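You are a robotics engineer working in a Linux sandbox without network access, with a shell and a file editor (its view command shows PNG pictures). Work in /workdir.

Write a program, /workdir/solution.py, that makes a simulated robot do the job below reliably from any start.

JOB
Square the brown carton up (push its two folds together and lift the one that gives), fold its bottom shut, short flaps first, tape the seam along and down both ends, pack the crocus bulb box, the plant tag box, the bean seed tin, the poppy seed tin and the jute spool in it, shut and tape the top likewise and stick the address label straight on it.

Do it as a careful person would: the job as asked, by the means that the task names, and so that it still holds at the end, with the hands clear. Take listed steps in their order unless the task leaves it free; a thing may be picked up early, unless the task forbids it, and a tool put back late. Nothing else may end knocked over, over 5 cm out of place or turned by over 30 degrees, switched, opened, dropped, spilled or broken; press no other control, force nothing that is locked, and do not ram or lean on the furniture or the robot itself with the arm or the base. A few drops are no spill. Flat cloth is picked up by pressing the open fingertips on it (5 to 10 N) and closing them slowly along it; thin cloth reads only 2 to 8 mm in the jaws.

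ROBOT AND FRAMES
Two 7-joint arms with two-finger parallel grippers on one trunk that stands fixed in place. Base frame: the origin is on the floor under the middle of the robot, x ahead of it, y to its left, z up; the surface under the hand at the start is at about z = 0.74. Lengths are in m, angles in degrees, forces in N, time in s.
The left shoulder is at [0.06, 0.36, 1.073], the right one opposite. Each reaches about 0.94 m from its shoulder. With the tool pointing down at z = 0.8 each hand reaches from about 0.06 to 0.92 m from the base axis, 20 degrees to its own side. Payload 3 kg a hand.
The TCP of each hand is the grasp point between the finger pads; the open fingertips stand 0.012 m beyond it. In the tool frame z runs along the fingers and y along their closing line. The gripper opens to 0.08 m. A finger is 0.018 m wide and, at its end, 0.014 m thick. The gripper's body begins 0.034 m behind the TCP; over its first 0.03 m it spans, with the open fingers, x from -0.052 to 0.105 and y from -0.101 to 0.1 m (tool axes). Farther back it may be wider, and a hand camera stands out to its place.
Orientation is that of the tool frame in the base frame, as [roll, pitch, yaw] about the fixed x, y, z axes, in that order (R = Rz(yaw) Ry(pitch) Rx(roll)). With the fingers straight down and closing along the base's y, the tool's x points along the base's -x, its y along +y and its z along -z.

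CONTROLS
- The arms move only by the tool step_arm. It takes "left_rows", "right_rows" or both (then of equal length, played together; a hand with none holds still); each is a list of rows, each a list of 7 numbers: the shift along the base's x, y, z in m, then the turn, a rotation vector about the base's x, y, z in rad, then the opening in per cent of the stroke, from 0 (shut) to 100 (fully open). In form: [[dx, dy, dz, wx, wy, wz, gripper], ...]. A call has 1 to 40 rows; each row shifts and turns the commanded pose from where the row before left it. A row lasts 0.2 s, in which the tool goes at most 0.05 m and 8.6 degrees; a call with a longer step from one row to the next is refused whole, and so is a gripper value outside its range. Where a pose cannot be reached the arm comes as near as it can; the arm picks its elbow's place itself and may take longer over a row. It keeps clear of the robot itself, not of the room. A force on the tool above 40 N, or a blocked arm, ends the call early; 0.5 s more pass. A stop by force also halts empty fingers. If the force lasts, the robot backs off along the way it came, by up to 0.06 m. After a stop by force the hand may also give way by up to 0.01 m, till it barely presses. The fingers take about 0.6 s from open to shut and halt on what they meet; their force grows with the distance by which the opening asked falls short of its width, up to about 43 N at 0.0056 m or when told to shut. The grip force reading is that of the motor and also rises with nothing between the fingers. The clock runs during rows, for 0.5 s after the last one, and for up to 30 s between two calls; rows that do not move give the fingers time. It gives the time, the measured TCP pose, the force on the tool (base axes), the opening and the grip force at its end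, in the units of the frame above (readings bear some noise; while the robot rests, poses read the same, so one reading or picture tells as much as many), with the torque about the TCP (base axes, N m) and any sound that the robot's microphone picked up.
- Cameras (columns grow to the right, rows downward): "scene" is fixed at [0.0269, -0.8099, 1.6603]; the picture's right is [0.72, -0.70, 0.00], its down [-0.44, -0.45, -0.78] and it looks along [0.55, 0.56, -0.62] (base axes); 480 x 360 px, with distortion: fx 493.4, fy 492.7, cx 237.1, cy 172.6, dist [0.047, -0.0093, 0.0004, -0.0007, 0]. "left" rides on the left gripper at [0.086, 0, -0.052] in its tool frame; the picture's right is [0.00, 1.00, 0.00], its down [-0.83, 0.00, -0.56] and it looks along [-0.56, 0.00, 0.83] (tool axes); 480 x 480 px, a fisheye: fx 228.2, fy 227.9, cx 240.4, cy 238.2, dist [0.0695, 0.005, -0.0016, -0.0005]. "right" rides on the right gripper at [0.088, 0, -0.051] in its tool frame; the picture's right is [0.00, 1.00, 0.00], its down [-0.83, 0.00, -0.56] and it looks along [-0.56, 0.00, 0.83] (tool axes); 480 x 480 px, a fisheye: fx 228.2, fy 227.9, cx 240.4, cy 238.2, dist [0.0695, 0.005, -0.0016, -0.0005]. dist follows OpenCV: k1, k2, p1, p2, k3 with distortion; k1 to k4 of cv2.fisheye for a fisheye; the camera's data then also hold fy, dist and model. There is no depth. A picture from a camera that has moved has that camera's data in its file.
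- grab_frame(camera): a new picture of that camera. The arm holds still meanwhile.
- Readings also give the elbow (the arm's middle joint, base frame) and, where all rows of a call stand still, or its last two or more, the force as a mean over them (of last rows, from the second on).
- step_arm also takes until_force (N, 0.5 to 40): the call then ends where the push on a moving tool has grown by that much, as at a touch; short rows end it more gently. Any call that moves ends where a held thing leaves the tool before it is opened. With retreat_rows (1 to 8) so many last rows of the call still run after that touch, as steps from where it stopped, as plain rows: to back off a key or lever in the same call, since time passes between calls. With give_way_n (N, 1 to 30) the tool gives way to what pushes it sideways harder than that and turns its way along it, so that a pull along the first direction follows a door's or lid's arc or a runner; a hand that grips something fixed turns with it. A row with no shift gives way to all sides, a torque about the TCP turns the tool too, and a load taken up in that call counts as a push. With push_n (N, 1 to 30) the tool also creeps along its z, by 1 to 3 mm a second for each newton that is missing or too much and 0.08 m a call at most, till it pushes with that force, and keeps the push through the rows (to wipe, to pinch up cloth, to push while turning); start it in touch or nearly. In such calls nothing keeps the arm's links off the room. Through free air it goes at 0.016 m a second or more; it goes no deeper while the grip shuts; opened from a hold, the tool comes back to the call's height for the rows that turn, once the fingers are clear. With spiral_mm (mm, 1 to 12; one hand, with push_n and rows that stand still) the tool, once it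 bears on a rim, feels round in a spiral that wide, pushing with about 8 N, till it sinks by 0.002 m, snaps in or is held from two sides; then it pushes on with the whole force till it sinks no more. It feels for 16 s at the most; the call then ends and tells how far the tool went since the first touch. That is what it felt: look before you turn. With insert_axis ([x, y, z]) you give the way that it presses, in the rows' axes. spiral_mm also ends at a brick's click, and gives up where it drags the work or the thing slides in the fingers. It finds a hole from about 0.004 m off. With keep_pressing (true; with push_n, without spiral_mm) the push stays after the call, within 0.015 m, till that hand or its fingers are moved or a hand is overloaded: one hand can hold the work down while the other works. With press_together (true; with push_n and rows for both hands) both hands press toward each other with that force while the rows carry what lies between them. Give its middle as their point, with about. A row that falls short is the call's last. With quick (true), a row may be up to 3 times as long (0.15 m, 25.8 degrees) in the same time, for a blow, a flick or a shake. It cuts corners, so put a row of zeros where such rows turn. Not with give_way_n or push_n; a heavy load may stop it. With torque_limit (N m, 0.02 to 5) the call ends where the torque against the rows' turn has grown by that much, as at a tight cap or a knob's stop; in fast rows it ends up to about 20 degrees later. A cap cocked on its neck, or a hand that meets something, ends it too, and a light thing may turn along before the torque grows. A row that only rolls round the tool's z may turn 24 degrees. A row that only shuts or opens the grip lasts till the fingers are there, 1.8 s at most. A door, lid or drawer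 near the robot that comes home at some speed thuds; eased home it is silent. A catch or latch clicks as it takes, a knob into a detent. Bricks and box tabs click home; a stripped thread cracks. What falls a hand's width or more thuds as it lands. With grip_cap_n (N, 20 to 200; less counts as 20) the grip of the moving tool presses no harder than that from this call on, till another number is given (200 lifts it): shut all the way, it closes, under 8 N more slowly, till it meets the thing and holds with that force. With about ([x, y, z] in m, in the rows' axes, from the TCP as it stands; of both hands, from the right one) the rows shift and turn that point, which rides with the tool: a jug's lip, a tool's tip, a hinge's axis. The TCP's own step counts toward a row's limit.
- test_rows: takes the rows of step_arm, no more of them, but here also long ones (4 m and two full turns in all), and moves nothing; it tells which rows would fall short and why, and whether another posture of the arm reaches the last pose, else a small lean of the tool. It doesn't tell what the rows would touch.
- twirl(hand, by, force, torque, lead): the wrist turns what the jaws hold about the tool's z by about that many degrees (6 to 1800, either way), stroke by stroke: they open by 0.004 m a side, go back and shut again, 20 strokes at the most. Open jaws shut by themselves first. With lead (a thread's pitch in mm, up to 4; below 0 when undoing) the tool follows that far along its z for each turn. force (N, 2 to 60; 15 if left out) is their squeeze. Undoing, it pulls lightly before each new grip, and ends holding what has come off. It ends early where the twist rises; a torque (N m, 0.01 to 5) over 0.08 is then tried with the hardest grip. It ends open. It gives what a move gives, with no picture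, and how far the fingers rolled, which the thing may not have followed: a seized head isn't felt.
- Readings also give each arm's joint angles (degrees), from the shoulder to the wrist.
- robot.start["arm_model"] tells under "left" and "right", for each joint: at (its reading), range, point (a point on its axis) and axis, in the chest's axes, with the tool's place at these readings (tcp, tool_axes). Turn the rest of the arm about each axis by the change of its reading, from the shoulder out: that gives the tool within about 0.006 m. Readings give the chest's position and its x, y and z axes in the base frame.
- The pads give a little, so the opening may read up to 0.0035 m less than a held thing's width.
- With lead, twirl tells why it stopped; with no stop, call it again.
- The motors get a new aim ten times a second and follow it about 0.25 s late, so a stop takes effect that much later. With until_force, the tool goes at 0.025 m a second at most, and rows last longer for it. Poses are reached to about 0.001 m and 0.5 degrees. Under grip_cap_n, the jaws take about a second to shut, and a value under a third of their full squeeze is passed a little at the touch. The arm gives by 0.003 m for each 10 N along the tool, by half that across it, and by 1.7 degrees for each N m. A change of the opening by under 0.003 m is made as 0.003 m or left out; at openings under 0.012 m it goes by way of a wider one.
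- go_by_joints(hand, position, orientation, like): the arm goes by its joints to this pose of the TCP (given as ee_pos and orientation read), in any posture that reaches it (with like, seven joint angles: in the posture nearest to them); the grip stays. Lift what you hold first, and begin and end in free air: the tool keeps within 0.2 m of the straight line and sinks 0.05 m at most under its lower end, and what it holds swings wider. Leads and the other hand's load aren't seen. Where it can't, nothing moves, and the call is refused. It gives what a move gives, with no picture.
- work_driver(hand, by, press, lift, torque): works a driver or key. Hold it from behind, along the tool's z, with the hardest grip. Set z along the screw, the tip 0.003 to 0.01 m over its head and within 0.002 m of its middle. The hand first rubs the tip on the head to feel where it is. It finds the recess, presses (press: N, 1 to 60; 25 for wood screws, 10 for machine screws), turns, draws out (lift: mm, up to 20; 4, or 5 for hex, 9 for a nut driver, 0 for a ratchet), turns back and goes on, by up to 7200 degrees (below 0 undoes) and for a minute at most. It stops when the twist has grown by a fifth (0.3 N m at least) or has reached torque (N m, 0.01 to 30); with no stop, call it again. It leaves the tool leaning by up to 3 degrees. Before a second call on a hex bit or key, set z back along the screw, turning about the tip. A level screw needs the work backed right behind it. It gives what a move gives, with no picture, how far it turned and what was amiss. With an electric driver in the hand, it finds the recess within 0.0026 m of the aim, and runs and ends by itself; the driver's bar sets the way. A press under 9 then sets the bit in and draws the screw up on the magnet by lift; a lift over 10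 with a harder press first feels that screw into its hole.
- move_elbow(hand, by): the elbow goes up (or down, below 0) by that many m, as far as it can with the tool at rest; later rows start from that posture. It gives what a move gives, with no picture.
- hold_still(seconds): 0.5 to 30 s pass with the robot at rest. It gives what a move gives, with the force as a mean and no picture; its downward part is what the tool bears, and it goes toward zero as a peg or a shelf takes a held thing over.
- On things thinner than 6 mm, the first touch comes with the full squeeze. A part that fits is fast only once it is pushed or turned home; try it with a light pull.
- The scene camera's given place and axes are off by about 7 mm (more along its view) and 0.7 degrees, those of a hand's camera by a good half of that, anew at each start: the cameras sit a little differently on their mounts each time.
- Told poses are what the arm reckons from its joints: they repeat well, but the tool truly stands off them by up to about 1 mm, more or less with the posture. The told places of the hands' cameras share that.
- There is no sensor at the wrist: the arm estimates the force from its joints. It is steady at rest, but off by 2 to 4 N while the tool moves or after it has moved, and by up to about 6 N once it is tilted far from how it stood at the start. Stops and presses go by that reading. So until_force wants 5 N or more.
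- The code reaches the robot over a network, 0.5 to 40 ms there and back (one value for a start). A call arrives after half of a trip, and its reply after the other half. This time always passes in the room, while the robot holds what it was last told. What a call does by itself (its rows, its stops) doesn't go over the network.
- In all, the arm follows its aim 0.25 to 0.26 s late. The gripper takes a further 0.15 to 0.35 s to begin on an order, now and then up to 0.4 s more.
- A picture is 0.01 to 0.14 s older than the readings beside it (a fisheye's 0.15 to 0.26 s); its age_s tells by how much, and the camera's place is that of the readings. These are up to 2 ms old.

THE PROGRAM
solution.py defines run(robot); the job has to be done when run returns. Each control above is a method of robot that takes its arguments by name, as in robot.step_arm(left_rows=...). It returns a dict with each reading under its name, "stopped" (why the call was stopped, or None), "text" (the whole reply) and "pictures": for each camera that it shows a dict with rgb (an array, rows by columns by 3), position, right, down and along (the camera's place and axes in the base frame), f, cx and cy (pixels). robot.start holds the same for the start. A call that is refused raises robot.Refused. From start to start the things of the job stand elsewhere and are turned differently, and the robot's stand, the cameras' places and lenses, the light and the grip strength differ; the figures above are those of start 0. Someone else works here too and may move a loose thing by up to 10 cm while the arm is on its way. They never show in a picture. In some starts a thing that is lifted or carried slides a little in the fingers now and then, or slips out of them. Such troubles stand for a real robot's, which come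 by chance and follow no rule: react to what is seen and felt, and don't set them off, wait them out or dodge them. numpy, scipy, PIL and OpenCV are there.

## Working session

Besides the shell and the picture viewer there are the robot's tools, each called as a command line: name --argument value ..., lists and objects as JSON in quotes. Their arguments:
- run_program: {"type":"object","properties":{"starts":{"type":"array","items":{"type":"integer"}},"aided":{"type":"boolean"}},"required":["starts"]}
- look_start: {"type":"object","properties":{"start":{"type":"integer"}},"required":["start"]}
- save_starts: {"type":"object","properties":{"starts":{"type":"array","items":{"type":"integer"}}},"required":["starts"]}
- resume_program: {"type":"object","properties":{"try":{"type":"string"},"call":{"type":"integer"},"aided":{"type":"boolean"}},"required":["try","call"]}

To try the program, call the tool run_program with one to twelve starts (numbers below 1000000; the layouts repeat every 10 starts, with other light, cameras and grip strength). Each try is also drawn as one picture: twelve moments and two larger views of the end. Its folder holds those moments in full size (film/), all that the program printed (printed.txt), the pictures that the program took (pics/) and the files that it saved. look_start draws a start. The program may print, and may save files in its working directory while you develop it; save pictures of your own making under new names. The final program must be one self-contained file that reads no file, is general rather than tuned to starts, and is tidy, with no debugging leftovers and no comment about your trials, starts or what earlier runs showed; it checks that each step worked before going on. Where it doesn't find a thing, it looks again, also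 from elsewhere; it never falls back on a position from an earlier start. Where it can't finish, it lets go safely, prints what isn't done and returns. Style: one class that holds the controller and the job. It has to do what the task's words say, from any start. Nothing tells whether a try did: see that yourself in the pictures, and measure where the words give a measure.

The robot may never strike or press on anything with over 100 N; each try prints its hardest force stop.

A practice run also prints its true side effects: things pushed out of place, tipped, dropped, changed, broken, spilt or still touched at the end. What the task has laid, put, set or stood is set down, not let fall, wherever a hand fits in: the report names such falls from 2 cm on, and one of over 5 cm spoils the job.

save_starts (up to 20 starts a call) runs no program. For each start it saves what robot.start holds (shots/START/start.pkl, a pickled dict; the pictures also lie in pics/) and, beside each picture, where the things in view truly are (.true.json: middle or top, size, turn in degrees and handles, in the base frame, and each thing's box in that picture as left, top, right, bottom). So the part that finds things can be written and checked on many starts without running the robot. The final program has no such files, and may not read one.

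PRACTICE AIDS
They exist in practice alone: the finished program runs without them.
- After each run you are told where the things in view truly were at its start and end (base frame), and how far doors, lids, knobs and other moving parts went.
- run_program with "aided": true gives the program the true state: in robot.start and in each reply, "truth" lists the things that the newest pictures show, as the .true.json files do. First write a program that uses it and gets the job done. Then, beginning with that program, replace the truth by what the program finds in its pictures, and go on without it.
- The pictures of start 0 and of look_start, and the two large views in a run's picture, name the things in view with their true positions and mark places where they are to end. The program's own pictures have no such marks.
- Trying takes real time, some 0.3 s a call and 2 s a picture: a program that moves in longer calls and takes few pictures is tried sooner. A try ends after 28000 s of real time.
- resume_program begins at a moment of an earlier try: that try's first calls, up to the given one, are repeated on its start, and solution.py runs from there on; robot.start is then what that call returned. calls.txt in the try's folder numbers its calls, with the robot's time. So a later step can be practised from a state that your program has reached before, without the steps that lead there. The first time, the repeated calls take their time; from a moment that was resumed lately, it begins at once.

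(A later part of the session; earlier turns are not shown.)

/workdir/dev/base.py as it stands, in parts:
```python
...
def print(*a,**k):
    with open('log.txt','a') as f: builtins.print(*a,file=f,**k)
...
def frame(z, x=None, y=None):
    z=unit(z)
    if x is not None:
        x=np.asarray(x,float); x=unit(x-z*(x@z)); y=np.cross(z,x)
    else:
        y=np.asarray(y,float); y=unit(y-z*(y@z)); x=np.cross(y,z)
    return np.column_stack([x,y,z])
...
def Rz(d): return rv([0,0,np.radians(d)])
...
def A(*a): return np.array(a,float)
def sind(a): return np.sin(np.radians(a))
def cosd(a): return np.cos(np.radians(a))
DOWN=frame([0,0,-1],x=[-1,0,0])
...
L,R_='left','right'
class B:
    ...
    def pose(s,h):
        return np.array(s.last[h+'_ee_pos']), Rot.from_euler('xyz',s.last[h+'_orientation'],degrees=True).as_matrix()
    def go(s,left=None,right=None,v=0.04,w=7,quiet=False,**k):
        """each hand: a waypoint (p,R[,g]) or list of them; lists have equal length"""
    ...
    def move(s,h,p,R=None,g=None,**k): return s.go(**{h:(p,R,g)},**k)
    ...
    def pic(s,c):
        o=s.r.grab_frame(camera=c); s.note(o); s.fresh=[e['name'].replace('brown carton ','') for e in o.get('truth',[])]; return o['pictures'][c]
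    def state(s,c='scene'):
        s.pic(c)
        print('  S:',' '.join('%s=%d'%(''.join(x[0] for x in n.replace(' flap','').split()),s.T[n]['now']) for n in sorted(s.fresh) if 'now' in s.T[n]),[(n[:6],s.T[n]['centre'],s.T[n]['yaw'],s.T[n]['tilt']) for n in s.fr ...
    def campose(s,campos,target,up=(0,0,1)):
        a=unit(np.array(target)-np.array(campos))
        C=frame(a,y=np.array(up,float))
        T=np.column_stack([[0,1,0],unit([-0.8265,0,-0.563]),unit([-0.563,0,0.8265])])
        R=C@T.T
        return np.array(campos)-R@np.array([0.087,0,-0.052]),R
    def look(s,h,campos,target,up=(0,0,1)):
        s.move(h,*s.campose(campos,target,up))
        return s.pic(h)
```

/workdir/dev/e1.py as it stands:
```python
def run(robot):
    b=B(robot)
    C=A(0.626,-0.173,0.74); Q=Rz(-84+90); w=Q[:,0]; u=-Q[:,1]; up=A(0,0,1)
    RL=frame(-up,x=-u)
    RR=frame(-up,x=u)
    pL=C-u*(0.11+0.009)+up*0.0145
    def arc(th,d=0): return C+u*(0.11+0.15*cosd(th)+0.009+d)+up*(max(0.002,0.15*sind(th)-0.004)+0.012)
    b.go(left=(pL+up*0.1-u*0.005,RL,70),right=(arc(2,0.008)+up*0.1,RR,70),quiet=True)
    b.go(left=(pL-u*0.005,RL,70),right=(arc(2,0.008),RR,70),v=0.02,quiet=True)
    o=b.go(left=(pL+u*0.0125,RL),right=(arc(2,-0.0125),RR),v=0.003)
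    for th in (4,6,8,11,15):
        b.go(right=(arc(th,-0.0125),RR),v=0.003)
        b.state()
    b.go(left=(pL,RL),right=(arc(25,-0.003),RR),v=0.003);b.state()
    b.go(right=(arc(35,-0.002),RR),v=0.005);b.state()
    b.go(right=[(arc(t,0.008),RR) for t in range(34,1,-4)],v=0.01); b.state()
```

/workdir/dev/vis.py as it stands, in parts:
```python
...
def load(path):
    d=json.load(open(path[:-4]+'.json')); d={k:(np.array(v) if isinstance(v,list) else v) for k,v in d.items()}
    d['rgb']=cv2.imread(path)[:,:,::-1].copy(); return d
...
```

```bash
cd /workdir
cat > dev/kin.py <<'EOF'
import numpy as np, pickle
from scipy.spatial.transform import Rotation as Rot
S=pickle.load(open('/workdir/shots/0/start.pkl','rb'))
def rod(a,t):
    K=np.array([[0,-a[2],a[1]],[a[2],0,-a[0]],[-a[1],a[0],0]]); return np.eye(3)+np.sin(t)*K+(1-np.cos(t))*K@K
class Arm:
    def __init__(s,h,S=S):
        m=S['arm_model'][h]; c=np.array(S['chest position'])
        s.at=np.radians(m['at']); s.rng=np.radians(m['range']); s.pt=np.array(m['point'])+c
        s.ax=np.array(m['axis']); s.ax/=np.linalg.norm(s.ax,axis=1)[:,None]
        s.tcp=np.array(m['tcp'])+c; s.R=Rot.from_matrix(np.array(m['tool_axes']).T).as_matrix()
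    def fk(s,q):
        R=np.eye(3); t=np.zeros(3); P=[];Ax=[]
        for i in range(7):
            P.append(R@s.pt[i]+t); Ax.append(R@s.ax[i])
            Q=rod(s.ax[i],q[i]-s.at[i]); t=t+R@(s.pt[i]-Q@s.pt[i]); R=R@Q
        return R@s.tcp+t,R@s.R,np.array(P),np.array(Ax)
    def ik(s,p,R,q,pull=0.05,it=60,pref=None):
        q=np.array(q,float); mid=s.rng.mean(1) if pref is None else pref; half=(s.rng[:,1]-s.rng[:,0])/2
        for k in range(it):
            t,Q,P,Ax=s.fk(q); e=np.r_[p-t,0.3*Rot.from_matrix(R@Q.T).as_rotvec()]
            J=np.vstack([np.cross(Ax,t-P).T,0.3*Ax.T])
            Ji=J.T@np.linalg.inv(J@J.T+1e-4*np.eye(6))
            g=-((q-s.rng.mean(1))/half)**5/half
            dq=Ji@e+(pull if k<it*0.7 else 0)*(np.eye(7)-np.linalg.pinv(J)@J)@g
            dq*=min(1,0.2/(np.abs(dq).max()+1e-12)); q=np.clip(q+dq,s.rng[:,0],s.rng[:,1])
            if pull==0 and np.linalg.norm(e)<1e-5: break
        return q,np.linalg.norm(e)
    def sols(s,p,R,n=30,seed=0):
        rg=np.random.default_rng(seed); out=[]
        for _ in range(n):
            q,e=s.ik(p,R,s.at+rg.normal(size=7)*[.5,.3,.5,.3,1.5,.7,1.5],pull=1.0,it=100)
            if e<1e-3:
                m=np.degrees(np.minimum(q-s.rng[:,0],s.rng[:,1]-q).min())
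                if not any(np.abs(np.degrees(q)-o[1]).max()<35 for o in out): out.append((round(m),np.round(np.degrees(q)).astype(int),np.round(s.fk(q)[2][3],2)))
        return sorted(out,key=lambda x:-x[0])
if __name__=='__main__':
    a=Arm('right')
    print(a.fk(np.radians([21, 7, -2, 123, 72, 56, -119]))[:2])
    print(a.fk(np.radians([-6, 40, -2, 113, 2, 27, -105]))[:2])
    import sys; sys.path.insert(0,'/workdir/dev')
    from base import frame,A,cosd,sind
    for y,z,phi in [(-0.25,1.05,100),(-0.1,1.1,80),(0.15,1.0,35),(0.1,0.95,55)]:
        R=frame([1,0,0],x=[0,cosd(phi),sind(phi)])
        print(y,z,phi)
        for o in a.sols(A(0.65,y,z),R): print('   ',o)
EOF
python3 dev/kin.py
```

```text
(array([ 0.57786117, -0.05855021,  1.04210122]), array([[ 0.00967931, -0.99993047, -0.00673579],
       [-0.55898009, -0.01099601,  0.82910817],
       [-0.82912458, -0.00426002, -0.55904765]]))
(array([ 0.65608624, -0.44548706,  0.75050119]), array([[ 9.90495653e-02, -9.95082403e-01, -4.40867252e-04],
       [-9.95061032e-01, -9.90445082e-02, -6.61271396e-03],
       [ 6.53652982e-03,  1.09367627e-03, -9.99978039e-01]]))
-0.25 1.05 100
    (1, array([   5,    2,    9,  140, -163,   53,   -1]), array([ 0.15, -0.34,  1.39]))
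    (1, array([ -41,    3,   55,  140, -163,   54,   -3]), array([ 0.15, -0.35,  1.39]))
    (1, array([  40,    2,  -27,  140, -163,   53,    0]), array([ 0.15, -0.33,  1.39]))
-0.1 1.1 80
    (26, array([ -73,  -30,   97,  125, -138,   33,  -15]), array([ 0.09, -0.18,  1.34]))
    (24, array([  39,    4,  -10,  129, -140,   50,  -37]), array([ 0.15, -0.3 ,  1.38]))
    (23, array([  -1,    5,   31,  129, -141,   52,  -39]), array([ 0.16, -0.32,  1.38]))
0.15 1.0 35
    (56, array([  76,   43,  -33,   94, -107,   48,  -88]), array([ 0.17, -0.11,  1.26]))
0.1 0.95 55
    (46, array([  67,   41,  -23,  102, -118,   55,  -61]), array([ 0.19, -0.13,  1.26]))
    (3, array([-90, -94, 112,  69, 131, -30, 103]), array([ 0.14, -0.05,  1.02]))
    (2, array([ 89,  93, -66,  69, 128, -31, 105]), array([ 0.14, -0.05,  1.02]))
```

```bash
cd /workdir
cat > dev/e1.py <<'EOF'
def run(robot):
    b=B(robot); up=A(0,0,1)
    b.move(R_,[0.6,-0.55,1.0],DOWN); b.pic(R_)
    g=b.T['green tape gun']; print(g)
    Q=Rz(g['yaw']); G=A(*g['centre'])
    Rg=Q@DOWN
    hp=A(*g['handles'][0]); p=hp+Q@A(0.052,0,0.002)
    b.move(R_,p+up*0.08,Rg,60); b.pic(R_)
    b.move(R_,p,Rg,60,v=0.02); b.pic(R_)
    b.move(R_,p,Rg,0); print(b.last['right_finger_force'])
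    b.move(R_,p+up*0.05,Rg,0,v=0.015); o=robot.hold_still(seconds=1); print(o['right_contact_force'],o['right_torque'])
    b.state(R_)
    b.move(R_,p+up*0.25,Rg)
    phi=70
    R=frame([0,1,0],x=[-cosd(phi),0,sind(phi)])
    b.move(R_,A(0.66,-0.33,1.03),R)
    b.state(R_); print(b.T['green tape gun'])
    b.look(L,[0.68,-0.08,0.86],[0.68,-0.33,0.82])
    b.state(L); print(b.T['green tape gun'])
EOF
cat dev/base.py dev/e1.py > solution.py
```

```text
(no output)
```

run_program --starts '[6]' --aided true

```text
start 6: the program ran to its end; ended at 19 s after 16 calls; force stops 0; side effects: sp gun is still touched; picture: runs/011_start6/film.png
truly, at the start (base frame, m): brown carton middle [0.626, -0.173, 0.742], turned -84.0 degrees; crocus bulb box middle [0.869, -0.008, 0.76], turned -49.0 degrees; brown carton inside top [0.582, -0.178, 0.818], turned -84.0 degrees; plant tag box middle [0.745, 0.189, 0.752], turned 18.0 degrees; bean seed tin middle [0.597, 0.163, 0.756], turned 68.0 degrees; poppy seed tin middle [0.841, 0.138, 0.754], turned 164.0 degrees; jute spool middle [0.836, -0.171, 0.76], turned 46.0 degrees; address label middle [0.922, -0.396, 0.815], turned -90.0 degrees; brown carton back bottom flap middle [0.554, -0.332, 0.751], turned to 0.0 degrees (shut 90.0, open 0.0); brown carton front bottom flap middle [0.538, -0.183, 0.742], turned to 0.0 degrees (shut 90.0, open 0.0); brown carton left bottom flap middle [0.538, -0.147, 0.748], turned to 0.0 degrees (shut 90.0, open 0.0); brown carton back wall middle [0.642, -0.322, 0.751], turned to 178.0 degrees (shut 90.0, open 0.0); brown carton left top flap middle [0.707, -0.129, 0.748], turned to 0.0 degrees (shut 90.0, open 0.0); brown carton left wall middle [0.622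, -0.138, 0.748], turned to 2.0 degrees (shut 90.0, open 0.0); brown carton right wall middle [0.646, -0.357, 0.744], turned to 2.0 degrees (shut 90.0, open 0.0); brown carton front top flap middle [0.714, -0.163, 0.742], turned to 0.0 degrees (shut 90.0, open 0.0)
truly, at the end (base frame, m): crocus bulb box middle [0.869, -0.008, 0.76], turned -49.0 degrees; brown carton inside top [0.582, -0.178, 0.818], turned -84.0 degrees; plant tag box middle [0.745, 0.189, 0.752], turned 18.0 degrees; bean seed tin middle [0.597, 0.163, 0.756], turned 68.0 degrees; jute spool middle [0.836, -0.171, 0.76], turned 46.0 degrees; address label middle [0.922, -0.396, 0.815], turned -90.0 degrees; green tape gun middle [0.691, -0.329, 0.998], turned 0.0 degrees; brown carton left top flap middle [0.707, -0.129, 0.748], turned to 0.0 degrees (shut 90.0, open 0.0); brown carton front top flap middle [0.714, -0.163, 0.742], turned to 0.0 degrees (shut 90.0, open 0.0); brown carton left wall middle [0.622, -0.138, 0.748], turned to 2.0 degrees (shut 90.0, open 0.0); brown carton back top flap middle [0.731, -0.312, 0.751], turned to 0.0 degrees (shut 90.0, open 0.0); brown carton left bottom flap middle [0.538, -0.147, 0.748], turned to 0.0 degrees (shut 90.0, open 0.0); brown carton back wall middle [0.642, -0.322, 0.751], turned to 178.0 degrees (shut 90.0, open 0.0); brown carton front bottom flap middle [0.538, -0.183, 0.742], turned to 0.0 degrees (shut 90.0, open 0.0); brown carton back bottom flap middle [0.554, -0.332, 0.751], turned to 0.0 degrees (shut 90.0, open 0.0); label feeder middle [0.948, -0.396, 0.777], turned -90.0 degrees
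truly, parts that move: brown carton back bottom flap turns from 90 (shut) to 0 (open) degrees: 0 at the start, 0 to 0 on the way, 0 at the end; brown carton front bottom flap turns from 90 (shut) to 0 (open) degrees: 0 at the start, 0 to 0 on the way, 0 at the end; brown carton left bottom flap turns from 90 (shut) to 0 (open) degrees: 0 at the start, 0 to 0 on the way, 0 at the end; brown carton back wall turns from 90 (shut) to 0 (open) degrees: 178 at the start, 178 to 178 on the way, 178 at the end; brown carton left top flap turns from 90 (shut) to 0 (open) degrees: 0 at the start, 0 to 0 on the way, 0 at the end; brown carton left wall turns from 90 (shut) to 0 (open) degrees: 2 at the start, 2 to 2 on the way, 2 at the end; brown carton right wall turns from 90 (shut) to 0 (open) degrees: 2 at the start, 2 to 2 on the way, 2 at the end; brown carton front top flap turns from 90 (shut) to 0 (open) degrees: 0 at the start, 0 to 0 on the way, 0 at the end
```

```bash
cd /workdir; cat runs/011*/log.txt | cut -c1-300; python3 dev/vis.py 011 3 1
```

```text
r t 2.1 [ 0.6003 -0.5511  1.    ] e [ 0.3 -1.1  0. ] 0.3 F [-0.2, 1.8, 1.5] w 0.08 [-7, 9, -13, 118, 3, 53, -21]
{'name': 'green tape gun', 'centre': [0.731, -0.614, 0.769], 'size': [0.307, 0.125, 0.058], 'yaw': -8.0, 'tilt': 0, 'foot_top_z': [0.74, 0.798], 'handles': [[0.636, -0.619, 0.769]]}
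r t 3.7 [ 0.6882 -0.6267  0.851 ] e [ 0.7 -0.5  0. ] 0.3 F [-0.7, 2.4, 0.8] w 0.0481 [-13, 40, -11, 95, 10, 46, -21]
r t 5.1 [ 0.6879 -0.6261  0.7701] e [ 0.4  0.1 -0.9] 0.2 F [-0.3, 1.0, 0.6] w 0.0481 [-14, 48, -10, 93, 12, 39, -22]
r t 6.8 [ 0.6877 -0.6264  0.7706] e [ 0.2 -0.2 -0.4] 0.2 F [-2.4, 2.5, 1.9] w 0.0221 [-14, 48, -10, 93, 11, 40, -22]
38.9
r t 8.1 [ 0.6874 -0.626   0.8206] e [-0.1  0.2 -0.4] 0.3 F [-0.2, 0.8, -4.5] w 0.0221 [-14, 42, -11, 95, 10, 44, -21]
[-0.4, 0.6, -4.3] [0.05, 0.15, -0.23]
  S: bb=0 bt=0 bw=178 rb=0 rt=0 rw=2 [('brown ', [0.626, -0.173, 0.742], -84.0, 0), ('green ', [0.73, -0.614, 0.818], -8.0, 0)]
r t 11.2 [ 0.6871 -0.6262  1.0198] e [-0.4  0.  -1.2] 0.2 F [-0.3, 0.5, -2.9] w 0.0221 [-12, 26, -13, 90, 6, 64, -18]
r t 15.0 [ 0.6606 -0.33    1.0306] e [ 0.6 -0.   0.6] 0.2 F [0.8, 1.6, -5.2] w 0.0221 [-22, 31, 5, 103, 76, 101, 25]
  S: bb=0 bt=0 bw=178 fb=0 ft=0 lw=2 rw=2 [('brown ', [0.626, -0.173, 0.742], -84.0, 0), ('green ', [0.691, -0.328, 0.998], 0.0, 90)]
{'name': 'green tape gun', 'centre': [0.691, -0.328, 0.998], 'size': [0.307, 0.125, 0.058], 'yaw': 0.0, 'tilt': 90, 'foot_top_z': [0.833, 1.164], 'handles': [[0.643, -0.328, 1.08]]}
l t 18.7 [ 0.6804 -0.1782  0.8872] e [ 0.4 -0.7 -0.4] 0.3 F [-1.2, -0.2, 2.7] w 0.08 [6, 65, 46, 76, 4, 27, -72]
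  S: bb=0 bt=0 bw=178 fb=0 ft=0 lb=0 lt=0 lw=2 rw=2 [('green ', [0.691, -0.329, 0.998], 0.0, 90)]
{'name': 'green tape gun', 'centre': [0.691, -0.329, 0.998], 'size': [0.307, 0.125, 0.058], 'yaw': 0.0, 'tilt': 90, 'foot_top_z': [0.833, 1.164], 'handles': [[0.643, -0.329, 1.08]]}
/workdir/runs/011_start6 ['002_right', '004_right', '007_right', '011_right', '015_right', '018_left', '019_left']
```

View /workdir/v/m.png

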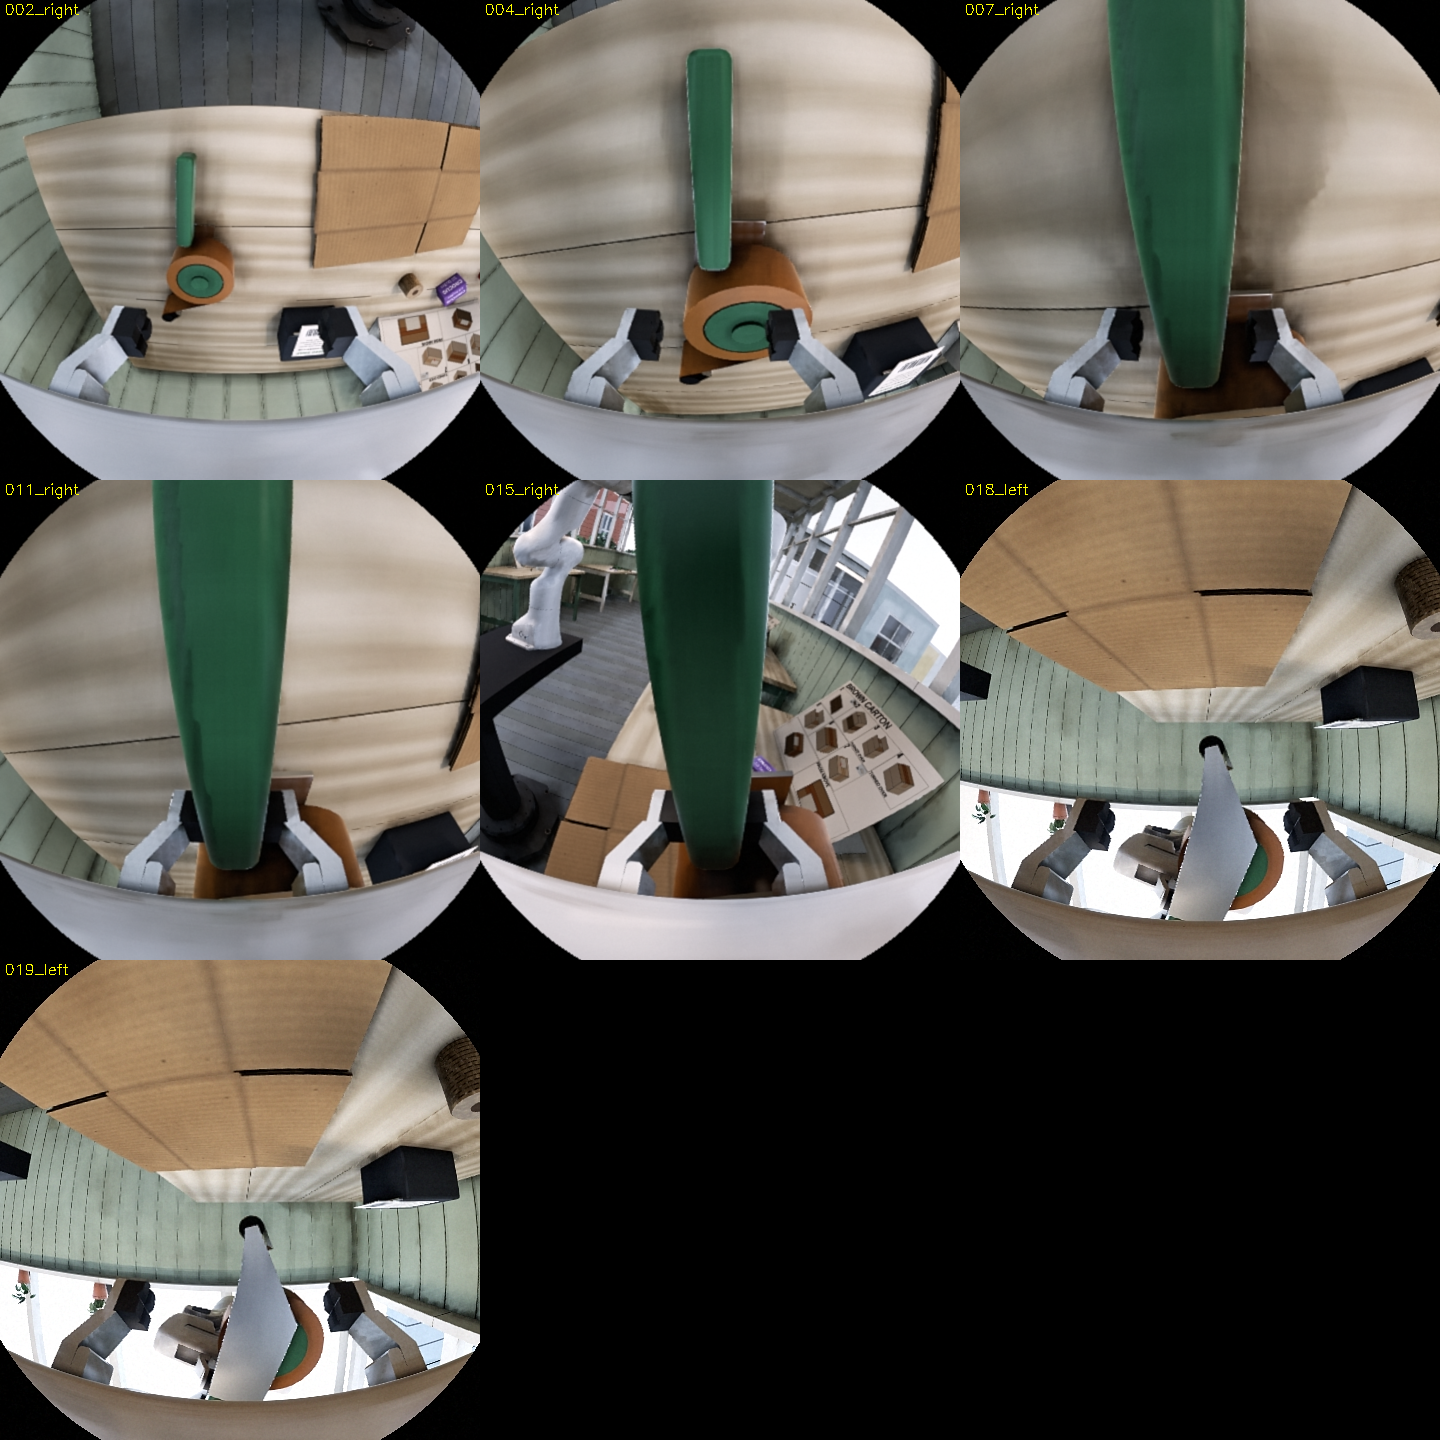

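```bash
cd /workdir; cat > dev/e1.py <<'EOF'
def run(robot):
    b=B(robot); up=A(0,0,1)
    RO=A(-0.185,-0.0325,0.002)
    def gun(c,phi):
        R=frame([0,1,0],x=[-cosd(phi),0,sind(phi)]); return (A(*c)-R@RO,R)
    def F():
        o=b.last; print('     roller',b.pose(R_)[0]+b.pose(R_)[1]@RO,'tq',o['right_torque'],'ff',o['right_finger_force'])
    b.move(L,*b.campose([0.66,-0.15,0.87],[0.66,-0.33,0.77]))
    z=0.752+0.012
    b.go(right=gun([0.73,-0.33,z+0.01],70)); F()
    b.go(right=gun([0.73,-0.33,z-0.003],70),v=0.003); F(); b.state(L)
    for x in (0.72,0.70,0.67,0.64):
        b.go(right=gun([x,-0.33,z-0.003],70),v=0.005); F(); b.state(L)
    b.go(right=gun([0.62,-0.33,z+0.03],70),v=0.005); F(); b.state(L)
    for phi in (100,130,160):
        b.go(right=gun([0.62,-0.33,z+0.03],phi),v=0.02,w=4); F(); b.state(L)
EOF
cat dev/base.py dev/e1.py > solution.py
```

```text
(no output)
```

resume_program --try "011_start6" --call 16 --aided true

```text
start 6: the program ran to its end; ended at 37 s after 20 calls; force stops 0; side effects: sp gun is still touched; picture: runs/012_start6/film.png
truly, at the start (base frame, m): brown carton middle [0.626, -0.173, 0.742], turned -84.0 degrees; crocus bulb box middle [0.869, -0.008, 0.76], turned -49.0 degrees; brown carton inside top [0.582, -0.178, 0.818], turned -84.0 degrees; plant tag box middle [0.745, 0.189, 0.752], turned 18.0 degrees; bean seed tin middle [0.597, 0.163, 0.756], turned 68.0 degrees; poppy seed tin middle [0.841, 0.138, 0.754], turned 164.0 degrees; jute spool middle [0.836, -0.171, 0.76], turned 46.0 degrees; address label middle [0.922, -0.396, 0.815], turned -90.0 degrees; brown carton back bottom flap middle [0.554, -0.332, 0.751], turned to 0.0 degrees (shut 90.0, open 0.0); brown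 carton front bottom flap middle [0.538, -0.183, 0.742], turned to 0.0 degrees (shut 90.0, open 0.0); brown carton left bottom flap middle [0.538, -0.147, 0.748], turned to 0.0 degrees (shut 90.0, open 0.0); brown carton back wall middle [0.642, -0.322, 0.751], turned to 178.0 degrees (shut 90.0, open 0.0); brown carton left top flap middle [0.707, -0.129, 0.748], turned to 0.0 degrees (shut 90.0, open 0.0); brown carton left wall middle [0.622, -0.138, 0.748], turned to 2.0 degrees (shut 90.0, open 0.0); brown carton right wall middle [0.646, -0.357, 0.744], turned to 2.0 degrees (shut 90.0, open 0.0); brown carton front top flap middle [0.714, -0.163, 0.742], turned to 0.0 degrees (shut 90.0, open 0.0)
truly, at the end (base frame, m): crocus bulb box middle [0.869, -0.008, 0.76], turned -49.0 degrees; brown carton inside top [0.582, -0.18, 0.822], turned -84.0 degrees; jute spool middle [0.836, -0.171, 0.76], turned 46.0 degrees; address label middle [0.922, -0.396, 0.815], turned -90.0 degrees; green tape gun middle [0.769, -0.33, 0.827], turned 180.0 degrees; brown carton back top flap middle [0.731, -0.313, 0.749], turned to 0.6 degrees (shut 90.0, open 0.0); brown carton back wall middle [0.642, -0.322, 0.749], turned to 178.0 degrees (shut 90.0, open 0.0); brown carton right top flap middle [0.73, -0.348, 0.742], turned to -0.1 degrees (shut 90.0, open 0.0); brown carton front top flap middle [0.714, -0.163, 0.746], turned to 0.0 degrees (shut 90.0, open 0.0); brown carton left wall middle [0.622, -0.138, 0.753], turned to 2.0 degrees (shut 90.0, open 0.0); brown carton left top flap middle [0.707, -0.129, 0.753], turned to -0.0 degrees (shut 90.0, open 0.0); brown carton back bottom flap middle [0.554, -0.332, 0.75], turned to 0.0 degrees (shut 90.0, open 0.0);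 brown carton front bottom flap middle [0.538, -0.183, 0.746], turned to 0.0 degrees (shut 90.0, open 0.0); label feeder middle [0.948, -0.396, 0.777], turned -90.0 degrees; brown carton left bottom flap middle [0.538, -0.147, 0.753], turned to -0.0 degrees (shut 90.0, open 0.0); carton leaflet middle [1.057, 0.015, 0.873], turned -89.0 degrees
truly, parts that move: brown carton back bottom flap turns from 90 (shut) to 0 (open) degrees: 0 at the start, 0 to 0 on the way, 0 at the end; brown carton front bottom flap turns from 90 (shut) to 0 (open) degrees: 0 at the start, 0 to 0 on the way, 0 at the end; brown carton left bottom flap turns from 90 (shut) to 0 (open) degrees: 0 at the start, 0 to 0 on the way, -0 at the end; brown carton back wall turns from 90 (shut) to 0 (open) degrees: 178 at the start, 178 to 178 on the way, 178 at the end; brown carton left top flap turns from 90 (shut) to 0 (open) degrees: 0 at the start, 0 to 0 on the way, -0 at the end; brown carton left wall turns from 90 (shut) to 0 (open) degrees: 2 at the start, 2 to 2 on the way, 2 at the end; brown carton right wall turns from 90 (shut) to 0 (open) degrees: 2 at the start, 2 to 2 on the way, 2 at the end; brown carton front top flap turns from 90 (shut) to 0 (open) degrees: 0 at the start, 0 to 0 on the way, 0 at the end
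```

```bash
cd /workdir; cat runs/012*/log.txt | cut -c1-300; python3 dev/vis.py 012 3 1
```

```text
l t 20.0 [ 0.6603 -0.2507  0.8623] e [ 0.3  0.4 -0.3] 0.3 F [-2.0, -0.8, 2.1] w 0.08 [30, 72, 27, 45, -6, 48, -51]
r t 21.3 [ 0.6964 -0.3312  0.9589] e [-0.9  0.8 -0.1] 0.2 F [0.5, 3.8, -5.9] w 0.0221 [-20, 44, 3, 93, 76, 100, 23]
     roller [ 0.7291 -0.3294  0.7739] tq [-0.08, 0.18, -0.22] ff 39.2
r t 22.9 [ 0.6967 -0.3311  0.9458] e [-0.6  0.9 -0.2] 0.2 F [-0.4, 3.6, -3.5] w 0.0221 [-20, 45, 3, 92, 76, 100, 22]
     roller [ 0.7298 -0.3292  0.7609] tq [-0.24, 0.23, -0.12] ff 38.9
  S: bb=0 bt=0 bw=178 fb=0 ft=0 lt=0 lw=2 rw=2 [('green ', [0.727, -0.329, 0.914], -1.0, 90)]
r t 23.8 [ 0.6868 -0.3311  0.9463] e [-0.5  0.9  0.3] 0.3 F [-0.1, 2.9, -2.3] w 0.0221 [-20, 44, 3, 94, 76, 100, 21]
     roller [ 0.7199 -0.3293  0.7614] tq [-0.25, 0.26, -0.22] ff 39.4
  S: bb=0 bt=0 bw=178 fb=0 ft=0 lt=0 lw=2 rw=2 [('green ', [0.717, -0.329, 0.914], -1.0, 90)]
r t 25.2 [ 0.6671 -0.3318  0.946 ] e [-0.2  0.2  0. ] 0.3 F [0.6, 3.3, -4.0] w 0.0221 [-20, 41, 3, 99, 75, 100, 19]
     roller [ 0.7002 -0.33    0.7611] tq [-0.04, 0.25, -0.1] ff 38.3
  S: bb=0 bt=0 bw=178 fb=0 ft=0 lt=0 lw=2 rw=2 [('green ', [0.697, -0.33, 0.914], -1.0, 90)]
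r t 27.0 [ 0.6366 -0.3316  0.9462] e [-0.7  0.4  0.2] 0.2 F [1.3, 3.2, -2.3] w 0.0221 [-21, 37, 2, 106, 74, 100, 16]
     roller [ 0.6697 -0.3298  0.7613] tq [-0.18, 0.22, -0.12] ff 38.9
  S: bb=0 bt=0 bw=178 fb=0 ft=0 lt=0 lw=2 rw=2 [('green ', [0.667, -0.33, 0.914], -1.0, 90)]
r t 28.7 [ 0.6066 -0.331   0.9465] e [-0.7  1.   0.5] 0.2 F [0.1, 3.5, -3.2] w 0.0221 [-22, 34, 2, 112, 73, 100, 13]
     roller [ 0.6397 -0.3291  0.7616] tq [-0.23, 0.21, -0.29] ff 39.0
  S: bb=0 bt=0 bw=178 fb=0 ft=0 lt=0 lw=2 rw=2 [('green ', [0.637, -0.329, 0.914], -1.0, 90)]
r t 30.9 [ 0.5864 -0.3317  0.9785] e [-0.9  0.3 -0.5] 0.2 F [1.0, 2.6, -5.1] w 0.0221 [-22, 27, 2, 117, 73, 101, 14]
     roller [ 0.6191 -0.3299  0.7935] tq [-0.1, 0.3, -0.13] ff 38.8
  S: bb=0 bt=0 bw=178 fb=0 ft=0 lt=0 lw=2 rw=2 [('green ', [0.617, -0.33, 0.946], -1.0, 90)]
r t 33.1 [ 0.6837 -0.3307  0.9701] e [-0.4  1.3 -0.4] 0.6 F [-1.4, 3.1, -3.5] w 0.0221 [-20, 41, 3, 96, 76, 100, 52]
     roller [ 0.6211 -0.3286  0.793 ] tq [-0.53, -0.03, -0.31] ff 39.2
  S: bb=0 bt=0 bw=178 fb=0 ft=0 lt=0 lw=2 rw=2 [('green ', [0.694, -0.329, 0.927], -179.0, 90)]
r t 35.4 [ 0.7636 -0.3311  0.9138] e [-0.2  0.9 -1. ] 0.3 F [-0.1, 2.8, -4.8] w 0.0221 [-18, 60, 3, 70, 78, 100, 88]
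     roller [ 0.6202 -0.3286  0.7925] tq [-0.27, -0.08, -0.18] ff 39.0
  S: bb=0 bt=0 bw=178 fb=0 ft=0 lt=0 lw=2 rw=2 [('green ', [0.751, -0.329, 0.871], -180.0, 90)]
   !! ['right hand out of reach, approached as far as the arm can: row 7 (row 7: joint 7 at its end (1 is at the shoulder); short by 0.005 m and 2.0 degrees)']
r t 37.4 [ 0.7994 -0.3324  0.8589] e [-5.6 -0.4 32.2] 4.7 F [3.2, -2.6, 28.2] w 0.0221 [-12, 80, -9, 43, 91, 106, 121]
     roller [ 0.6177 -0.33    0.8115] tq [0.16, 0.98, -0.17] ff 38.7
  S: bb=0 bt=0 bw=178 fb=0 ft=0 lt=0 lw=2 rw=2 [('green ', [0.769, -0.33, 0.827], 180.0, 91)]
/workdir/runs/012_start6 ['020_left', '024_left', '027_left', '029_left', '031_left', '033_left', '036_left', '038_left', '040_left', '043_left']
```

View /workdir/v/m.png

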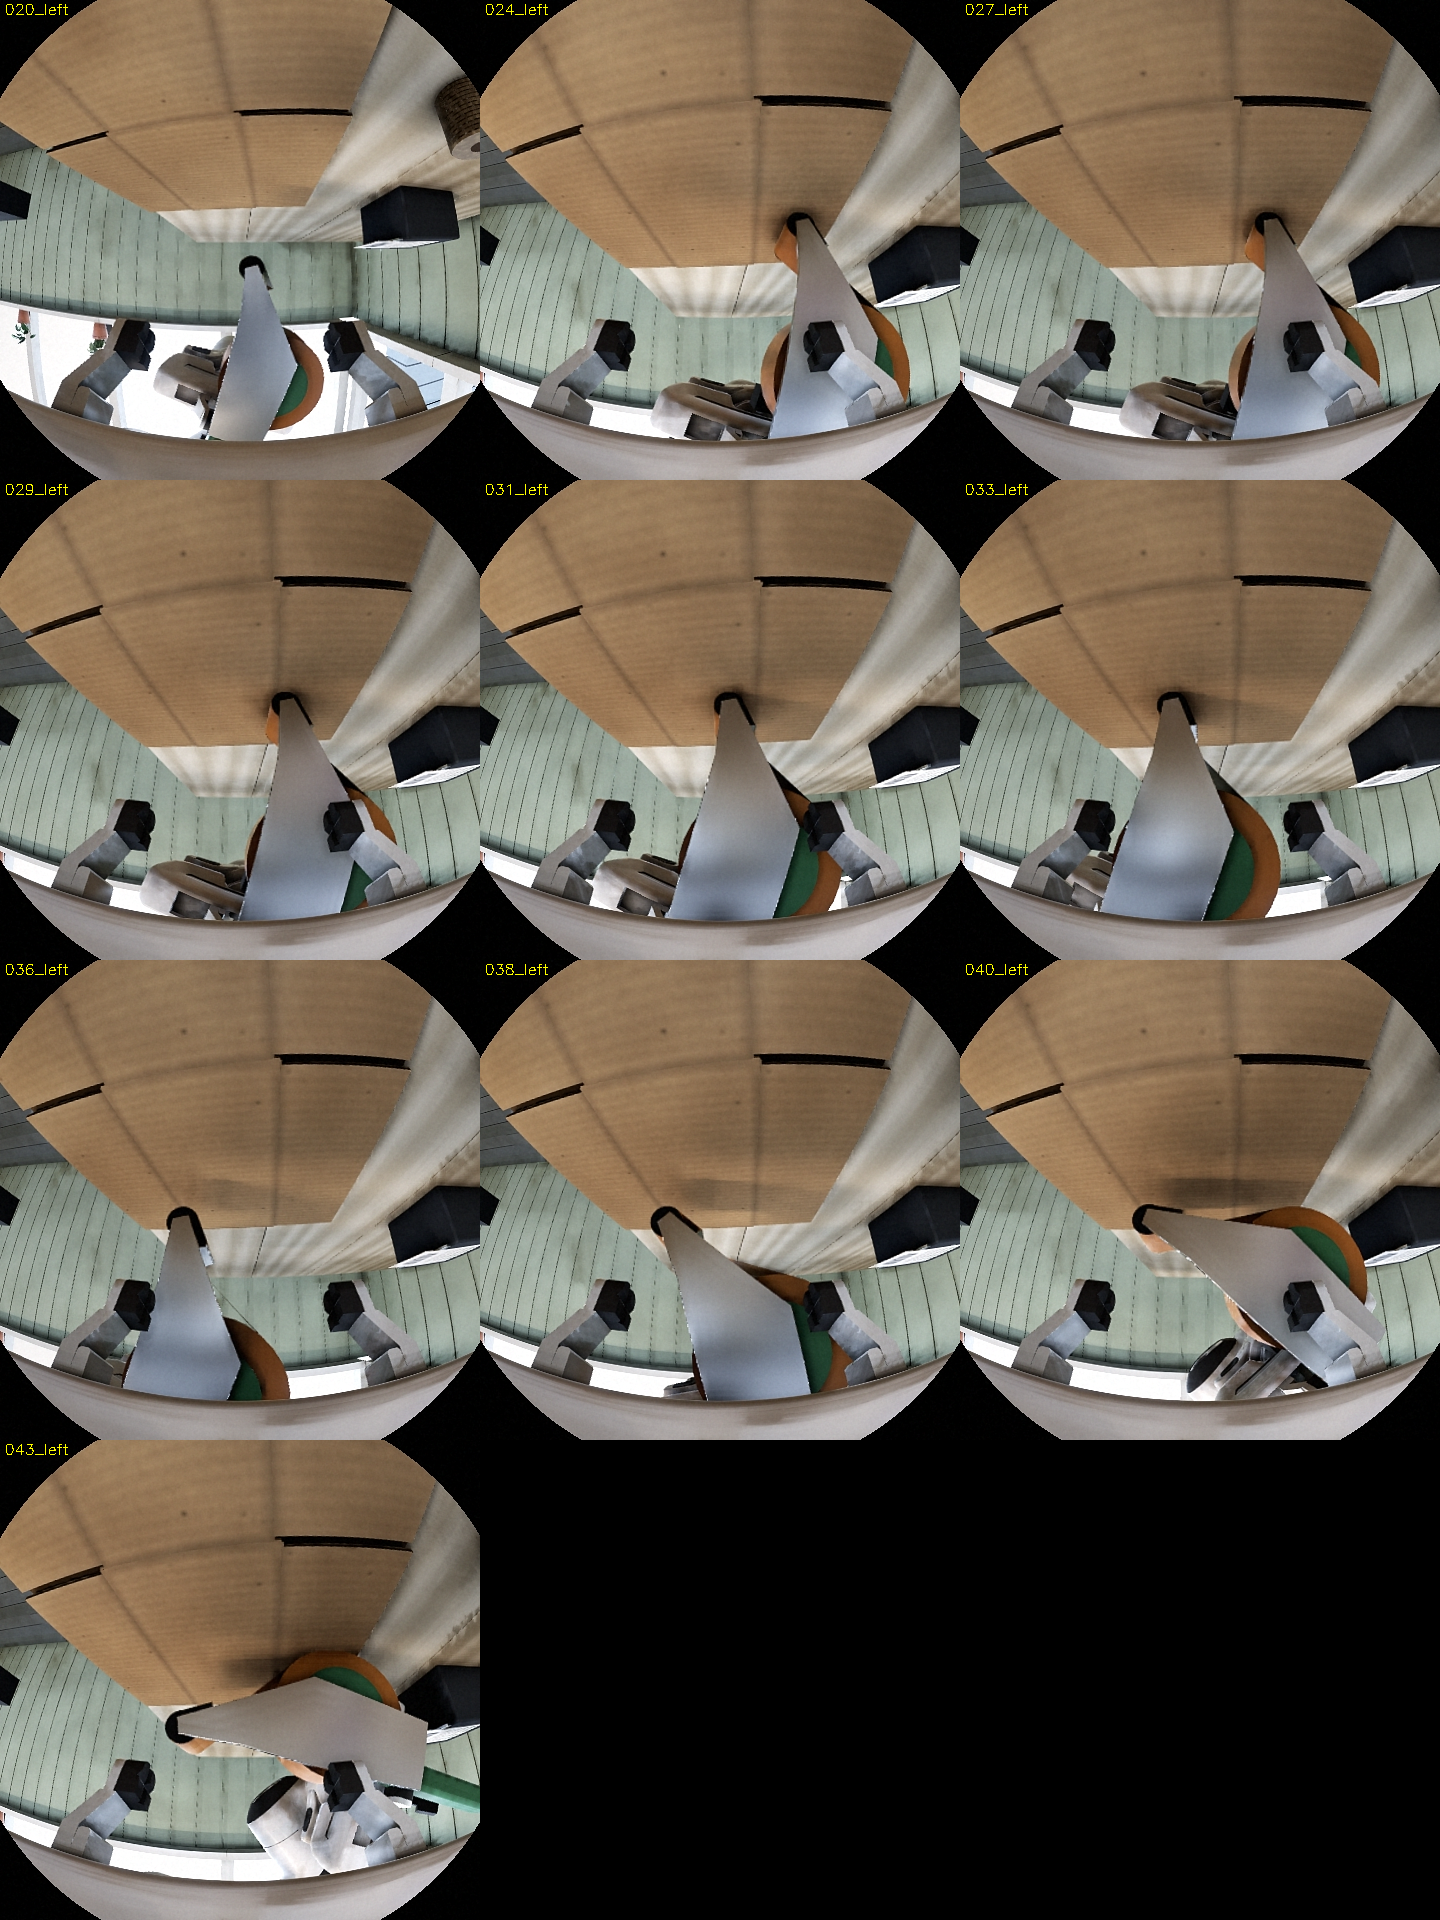

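```bash
cd /workdir; cat > dev/e1.py <<'EOF'
def run(robot):
    b=B(robot); up=A(0,0,1)
    RO=A(-0.185,-0.0325,0.002)
    def gun(c,phi):
        R=frame([0,1,0],x=[-cosd(phi),0,sind(phi)]); return (A(*c)-R@RO,R)
    def F():
        o=b.last; print('     roller',b.pose(R_)[0]+b.pose(R_)[1]@RO,'tq',o['right_torque'],'ff',o['right_finger_force'])
    b.move(L,*b.campose([0.66,-0.15,0.90],[0.66,-0.33,0.77]))
    z=0.752+0.012
    b.go(right=gun([0.73,-0.33,z+0.01],80)); F()
    b.go(right=gun([0.73,-0.33,z-0.007],80),v=0.003); F()
    b.go(right=gun([0.73,-0.33,z-0.011],80),v=0.003); F(); b.state(L)
    for x in (0.71,0.67,0.64):
        b.go(right=gun([x,-0.33,z-0.011],80),v=0.005); F(); b.state(L)
    b.go(right=gun([0.62,-0.33,z+0.03],80),v=0.005); F(); b.state(L)
    for phi in (130,):
        b.go(right=gun([0.62,-0.33,z+0.03],phi),v=0.02,w=4); F(); b.state(L)
EOF
cat dev/base.py dev/e1.py > solution.py
```

```text
(no output)
```

resume_program --try "011_start6" --call 16 --aided true

```text
start 6: the program ran to its end; ended at 38 s after 15 calls; force stops 0; side effects: sp gun is still touched; picture: runs/013_start6/film.png
truly, at the start (base frame, m): brown carton middle [0.626, -0.173, 0.742], turned -84.0 degrees; crocus bulb box middle [0.869, -0.008, 0.76], turned -49.0 degrees; brown carton inside top [0.582, -0.178, 0.818], turned -84.0 degrees; plant tag box middle [0.745, 0.189, 0.752], turned 18.0 degrees; bean seed tin middle [0.597, 0.163, 0.756], turned 68.0 degrees; poppy seed tin middle [0.841, 0.138, 0.754], turned 164.0 degrees; jute spool middle [0.836, -0.171, 0.76], turned 46.0 degrees; address label middle [0.922, -0.396, 0.815], turned -90.0 degrees; brown carton back bottom flap middle [0.554, -0.332, 0.751],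 turned to 0.0 degrees (shut 90.0, open 0.0); brown carton front bottom flap middle [0.538, -0.183, 0.742], turned to 0.0 degrees (shut 90.0, open 0.0); brown carton left bottom flap middle [0.538, -0.147, 0.748], turned to 0.0 degrees (shut 90.0, open 0.0); brown carton back wall middle [0.642, -0.322, 0.751], turned to 178.0 degrees (shut 90.0, open 0.0); brown carton left top flap middle [0.707, -0.129, 0.748], turned to 0.0 degrees (shut 90.0, open 0.0); brown carton left wall middle [0.622, -0.138, 0.748], turned to 2.0 degrees (shut 90.0, open 0.0); brown carton right wall middle [0.646, -0.357, 0.744], turned to 2.0 degrees (shut 90.0, open 0.0); brown carton front top flap middle [0.714, -0.163, 0.742], turned to 0.0 degrees (shut 90.0, open 0.0)
truly, at the end (base frame, m): crocus bulb box middle [0.869, -0.008, 0.76], turned -49.0 degrees; brown carton inside top [0.582, -0.178, 0.819], turned -84.0 degrees; poppy seed tin middle [0.841, 0.138, 0.754], turned 164.0 degrees; jute spool middle [0.836, -0.171, 0.76], turned 46.0 degrees; address label middle [0.922, -0.396, 0.815], turned -90.0 degrees; green tape gun middle [0.752, -0.33, 0.872], turned -180.0 degrees; brown carton back wall middle [0.642, -0.322, 0.751], turned to 178.0 degrees (shut 90.0, open 0.0); brown carton back top flap middle [0.731, -0.312, 0.751], turned to 0.4 degrees (shut 90.0, open 0.0); brown carton front top flap middle [0.714, -0.163, 0.742], turned to -0.0 degrees (shut 90.0, open 0.0); brown carton right wall middle [0.646, -0.357, 0.744], turned to 2.0 degrees (shut 90.0, open 0.0); brown carton left wall middle [0.622, -0.138, 0.748], turned to 2.0 degrees (shut 90.0, open 0.0); brown carton left top flap middle [0.707, -0.129, 0.748], turned to 0.0 degrees (shut 90.0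, open 0.0); brown carton back bottom flap middle [0.554, -0.332, 0.751], turned to 0.0 degrees (shut 90.0, open 0.0); brown carton front bottom flap middle [0.538, -0.183, 0.742], turned to -0.0 degrees (shut 90.0, open 0.0); brown carton left bottom flap middle [0.538, -0.147, 0.748], turned to 0.0 degrees (shut 90.0, open 0.0); label feeder middle [0.948, -0.396, 0.777], turned -90.0 degrees
truly, parts that move: brown carton back bottom flap turns from 90 (shut) to 0 (open) degrees: 0 at the start, 0 to 0 on the way, 0 at the end; brown carton front bottom flap turns from 90 (shut) to 0 (open) degrees: 0 at the start, 0 to 0 on the way, -0 at the end; brown carton left bottom flap turns from 90 (shut) to 0 (open) degrees: 0 at the start, 0 to 0 on the way, 0 at the end; brown carton back wall turns from 90 (shut) to 0 (open) degrees: 178 at the start, 178 to 178 on the way, 178 at the end; brown carton left top flap turns from 90 (shut) to 0 (open) degrees: 0 at the start, 0 to 0 on the way, 0 at the end; brown carton left wall turns from 90 (shut) to 0 (open) degrees: 2 at the start, 2 to 2 on the way, 2 at the end; brown carton right wall turns from 90 (shut) to 0 (open) degrees: 2 at the start, 2 to 2 on the way, 2 at the end; brown carton front top flap turns from 90 (shut) to 0 (open) degrees: 0 at the start, 0 to 0 on the way, -0 at the end
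```

```bash
cd /workdir; cat runs/013*/log.txt | cut -c1-300; python3 dev/vis.py 013 3 0.9 1:
```

```text
l t 20.6 [ 0.6594 -0.2477  0.8809] e [-0.6  1.8  0.2] 0.3 F [-1.4, 0.1, 0.9] w 0.08 [36, 77, 22, 28, -7, 63, -48]
r t 22.6 [ 0.7305 -0.3325  0.9624] e [ 0.6 -0.5  0.6] 0.1 F [-0.6, 2.6, -5.1] w 0.0221 [-19, 49, 4, 84, 77, 100, 37]
     roller [ 0.7309 -0.3306  0.7746] tq [-0.09, 0.15, -0.27] ff 38.8
r t 24.3 [ 0.7302 -0.3322  0.9479] e [ 0.3 -0.2  3.1] 0.1 F [-0.9, 2.1, 4.3] w 0.0221 [-19, 50, 4, 83, 76, 100, 36]
     roller [ 0.7306 -0.33    0.7601] tq [-0.35, 0.22, -0.12] ff 38.7
r t 25.3 [ 0.7305 -0.3323  0.9478] e [ 0.6 -0.3  7. ] 0.1 F [-1.1, 1.6, 12.5] w 0.0221 [-19, 51, 4, 82, 76, 100, 36]
     roller [ 0.7306 -0.33    0.76  ] tq [-0.29, 0.37, -0.16] ff 39.1
  S: bb=0 bt=0 bw=178 fb=0 ft=0 lb=0 lt=0 lw=2 [('green ', [0.755, -0.33, 0.911], 0.0, 90)]
r t 26.6 [ 0.7113 -0.3317  0.9481] e [1.4 0.3 7.3] 1.1 F [2.7, 2.5, 12.0] w 0.0221 [-20, 48, 4, 88, 76, 100, 33]
     roller [ 0.7147 -0.3281  0.7603] tq [-0.12, -0.28, -0.22] ff 39.6
  S: bb=0 bt=0 bw=178 fb=0 ft=0 lb=0 lt=0 lw=2 [('green ', [0.736, -0.33, 0.911], 1.0, 90)]
r t 28.8 [ 0.6712 -0.3313  0.9483] e [1.3 0.7 7.5] 1.2 F [1.3, 2.9, 12.3] w 0.0221 [-20, 42, 3, 98, 75, 100, 28]
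     roller [ 0.6749 -0.328   0.7605] tq [-0.04, -0.17, -0.36] ff 39.0
  S: bb=0 bt=0 bw=178 fb=0 ft=0 lb=0 lt=0 lw=2 [('green ', [0.696, -0.329, 0.912], 1.0, 90)]
r t 30.6 [ 0.6418 -0.3318  0.9485] e [1.9 0.2 7.7] 1.2 F [2.5, 3.3, 11.8] w 0.0221 [-21, 38, 3, 104, 74, 100, 25]
     roller [ 0.6455 -0.3283  0.7607] tq [0.18, -0.17, -0.15] ff 38.7
  S: bb=0 bt=0 bw=178 fb=0 ft=0 lb=0 lt=0 lw=2 [('green ', [0.667, -0.33, 0.912], 2.0, 90)]
r t 33.9 [ 0.6196 -0.3312  0.9816] e [-0.3  0.8 -0.2] 0.1 F [-0.8, 3.0, -3.6] w 0.0221 [-22, 31, 2, 111, 74, 101, 27]
     roller [ 0.62   -0.3291  0.7938] tq [-0.26, 0.07, -0.31] ff 38.7
  S: bb=0 bt=0 bw=178 fb=0 ft=0 lb=0 lt=0 lw=2 [('green ', [0.644, -0.329, 0.945], -1.0, 90)]
r t 37.6 [ 0.7647 -0.3317  0.9147] e [ 0.9  0.3 -0.1] 0.3 F [-0.5, 2.7, -5.5] w 0.0221 [-17, 60, 3, 70, 78, 100, 89]
     roller [ 0.6211 -0.33    0.7936] tq [-0.11, -0.12, -0.49] ff 38.6
  S: bb=0 bt=0 bw=178 fb=0 ft=0 lb=0 lt=0 lw=2 [('green ', [0.752, -0.33, 0.872], -180.0, 90)]
/workdir/runs/013_start6 ['027_left', '029_left', '031_left', '034_left', '036_left', '039_left']
```

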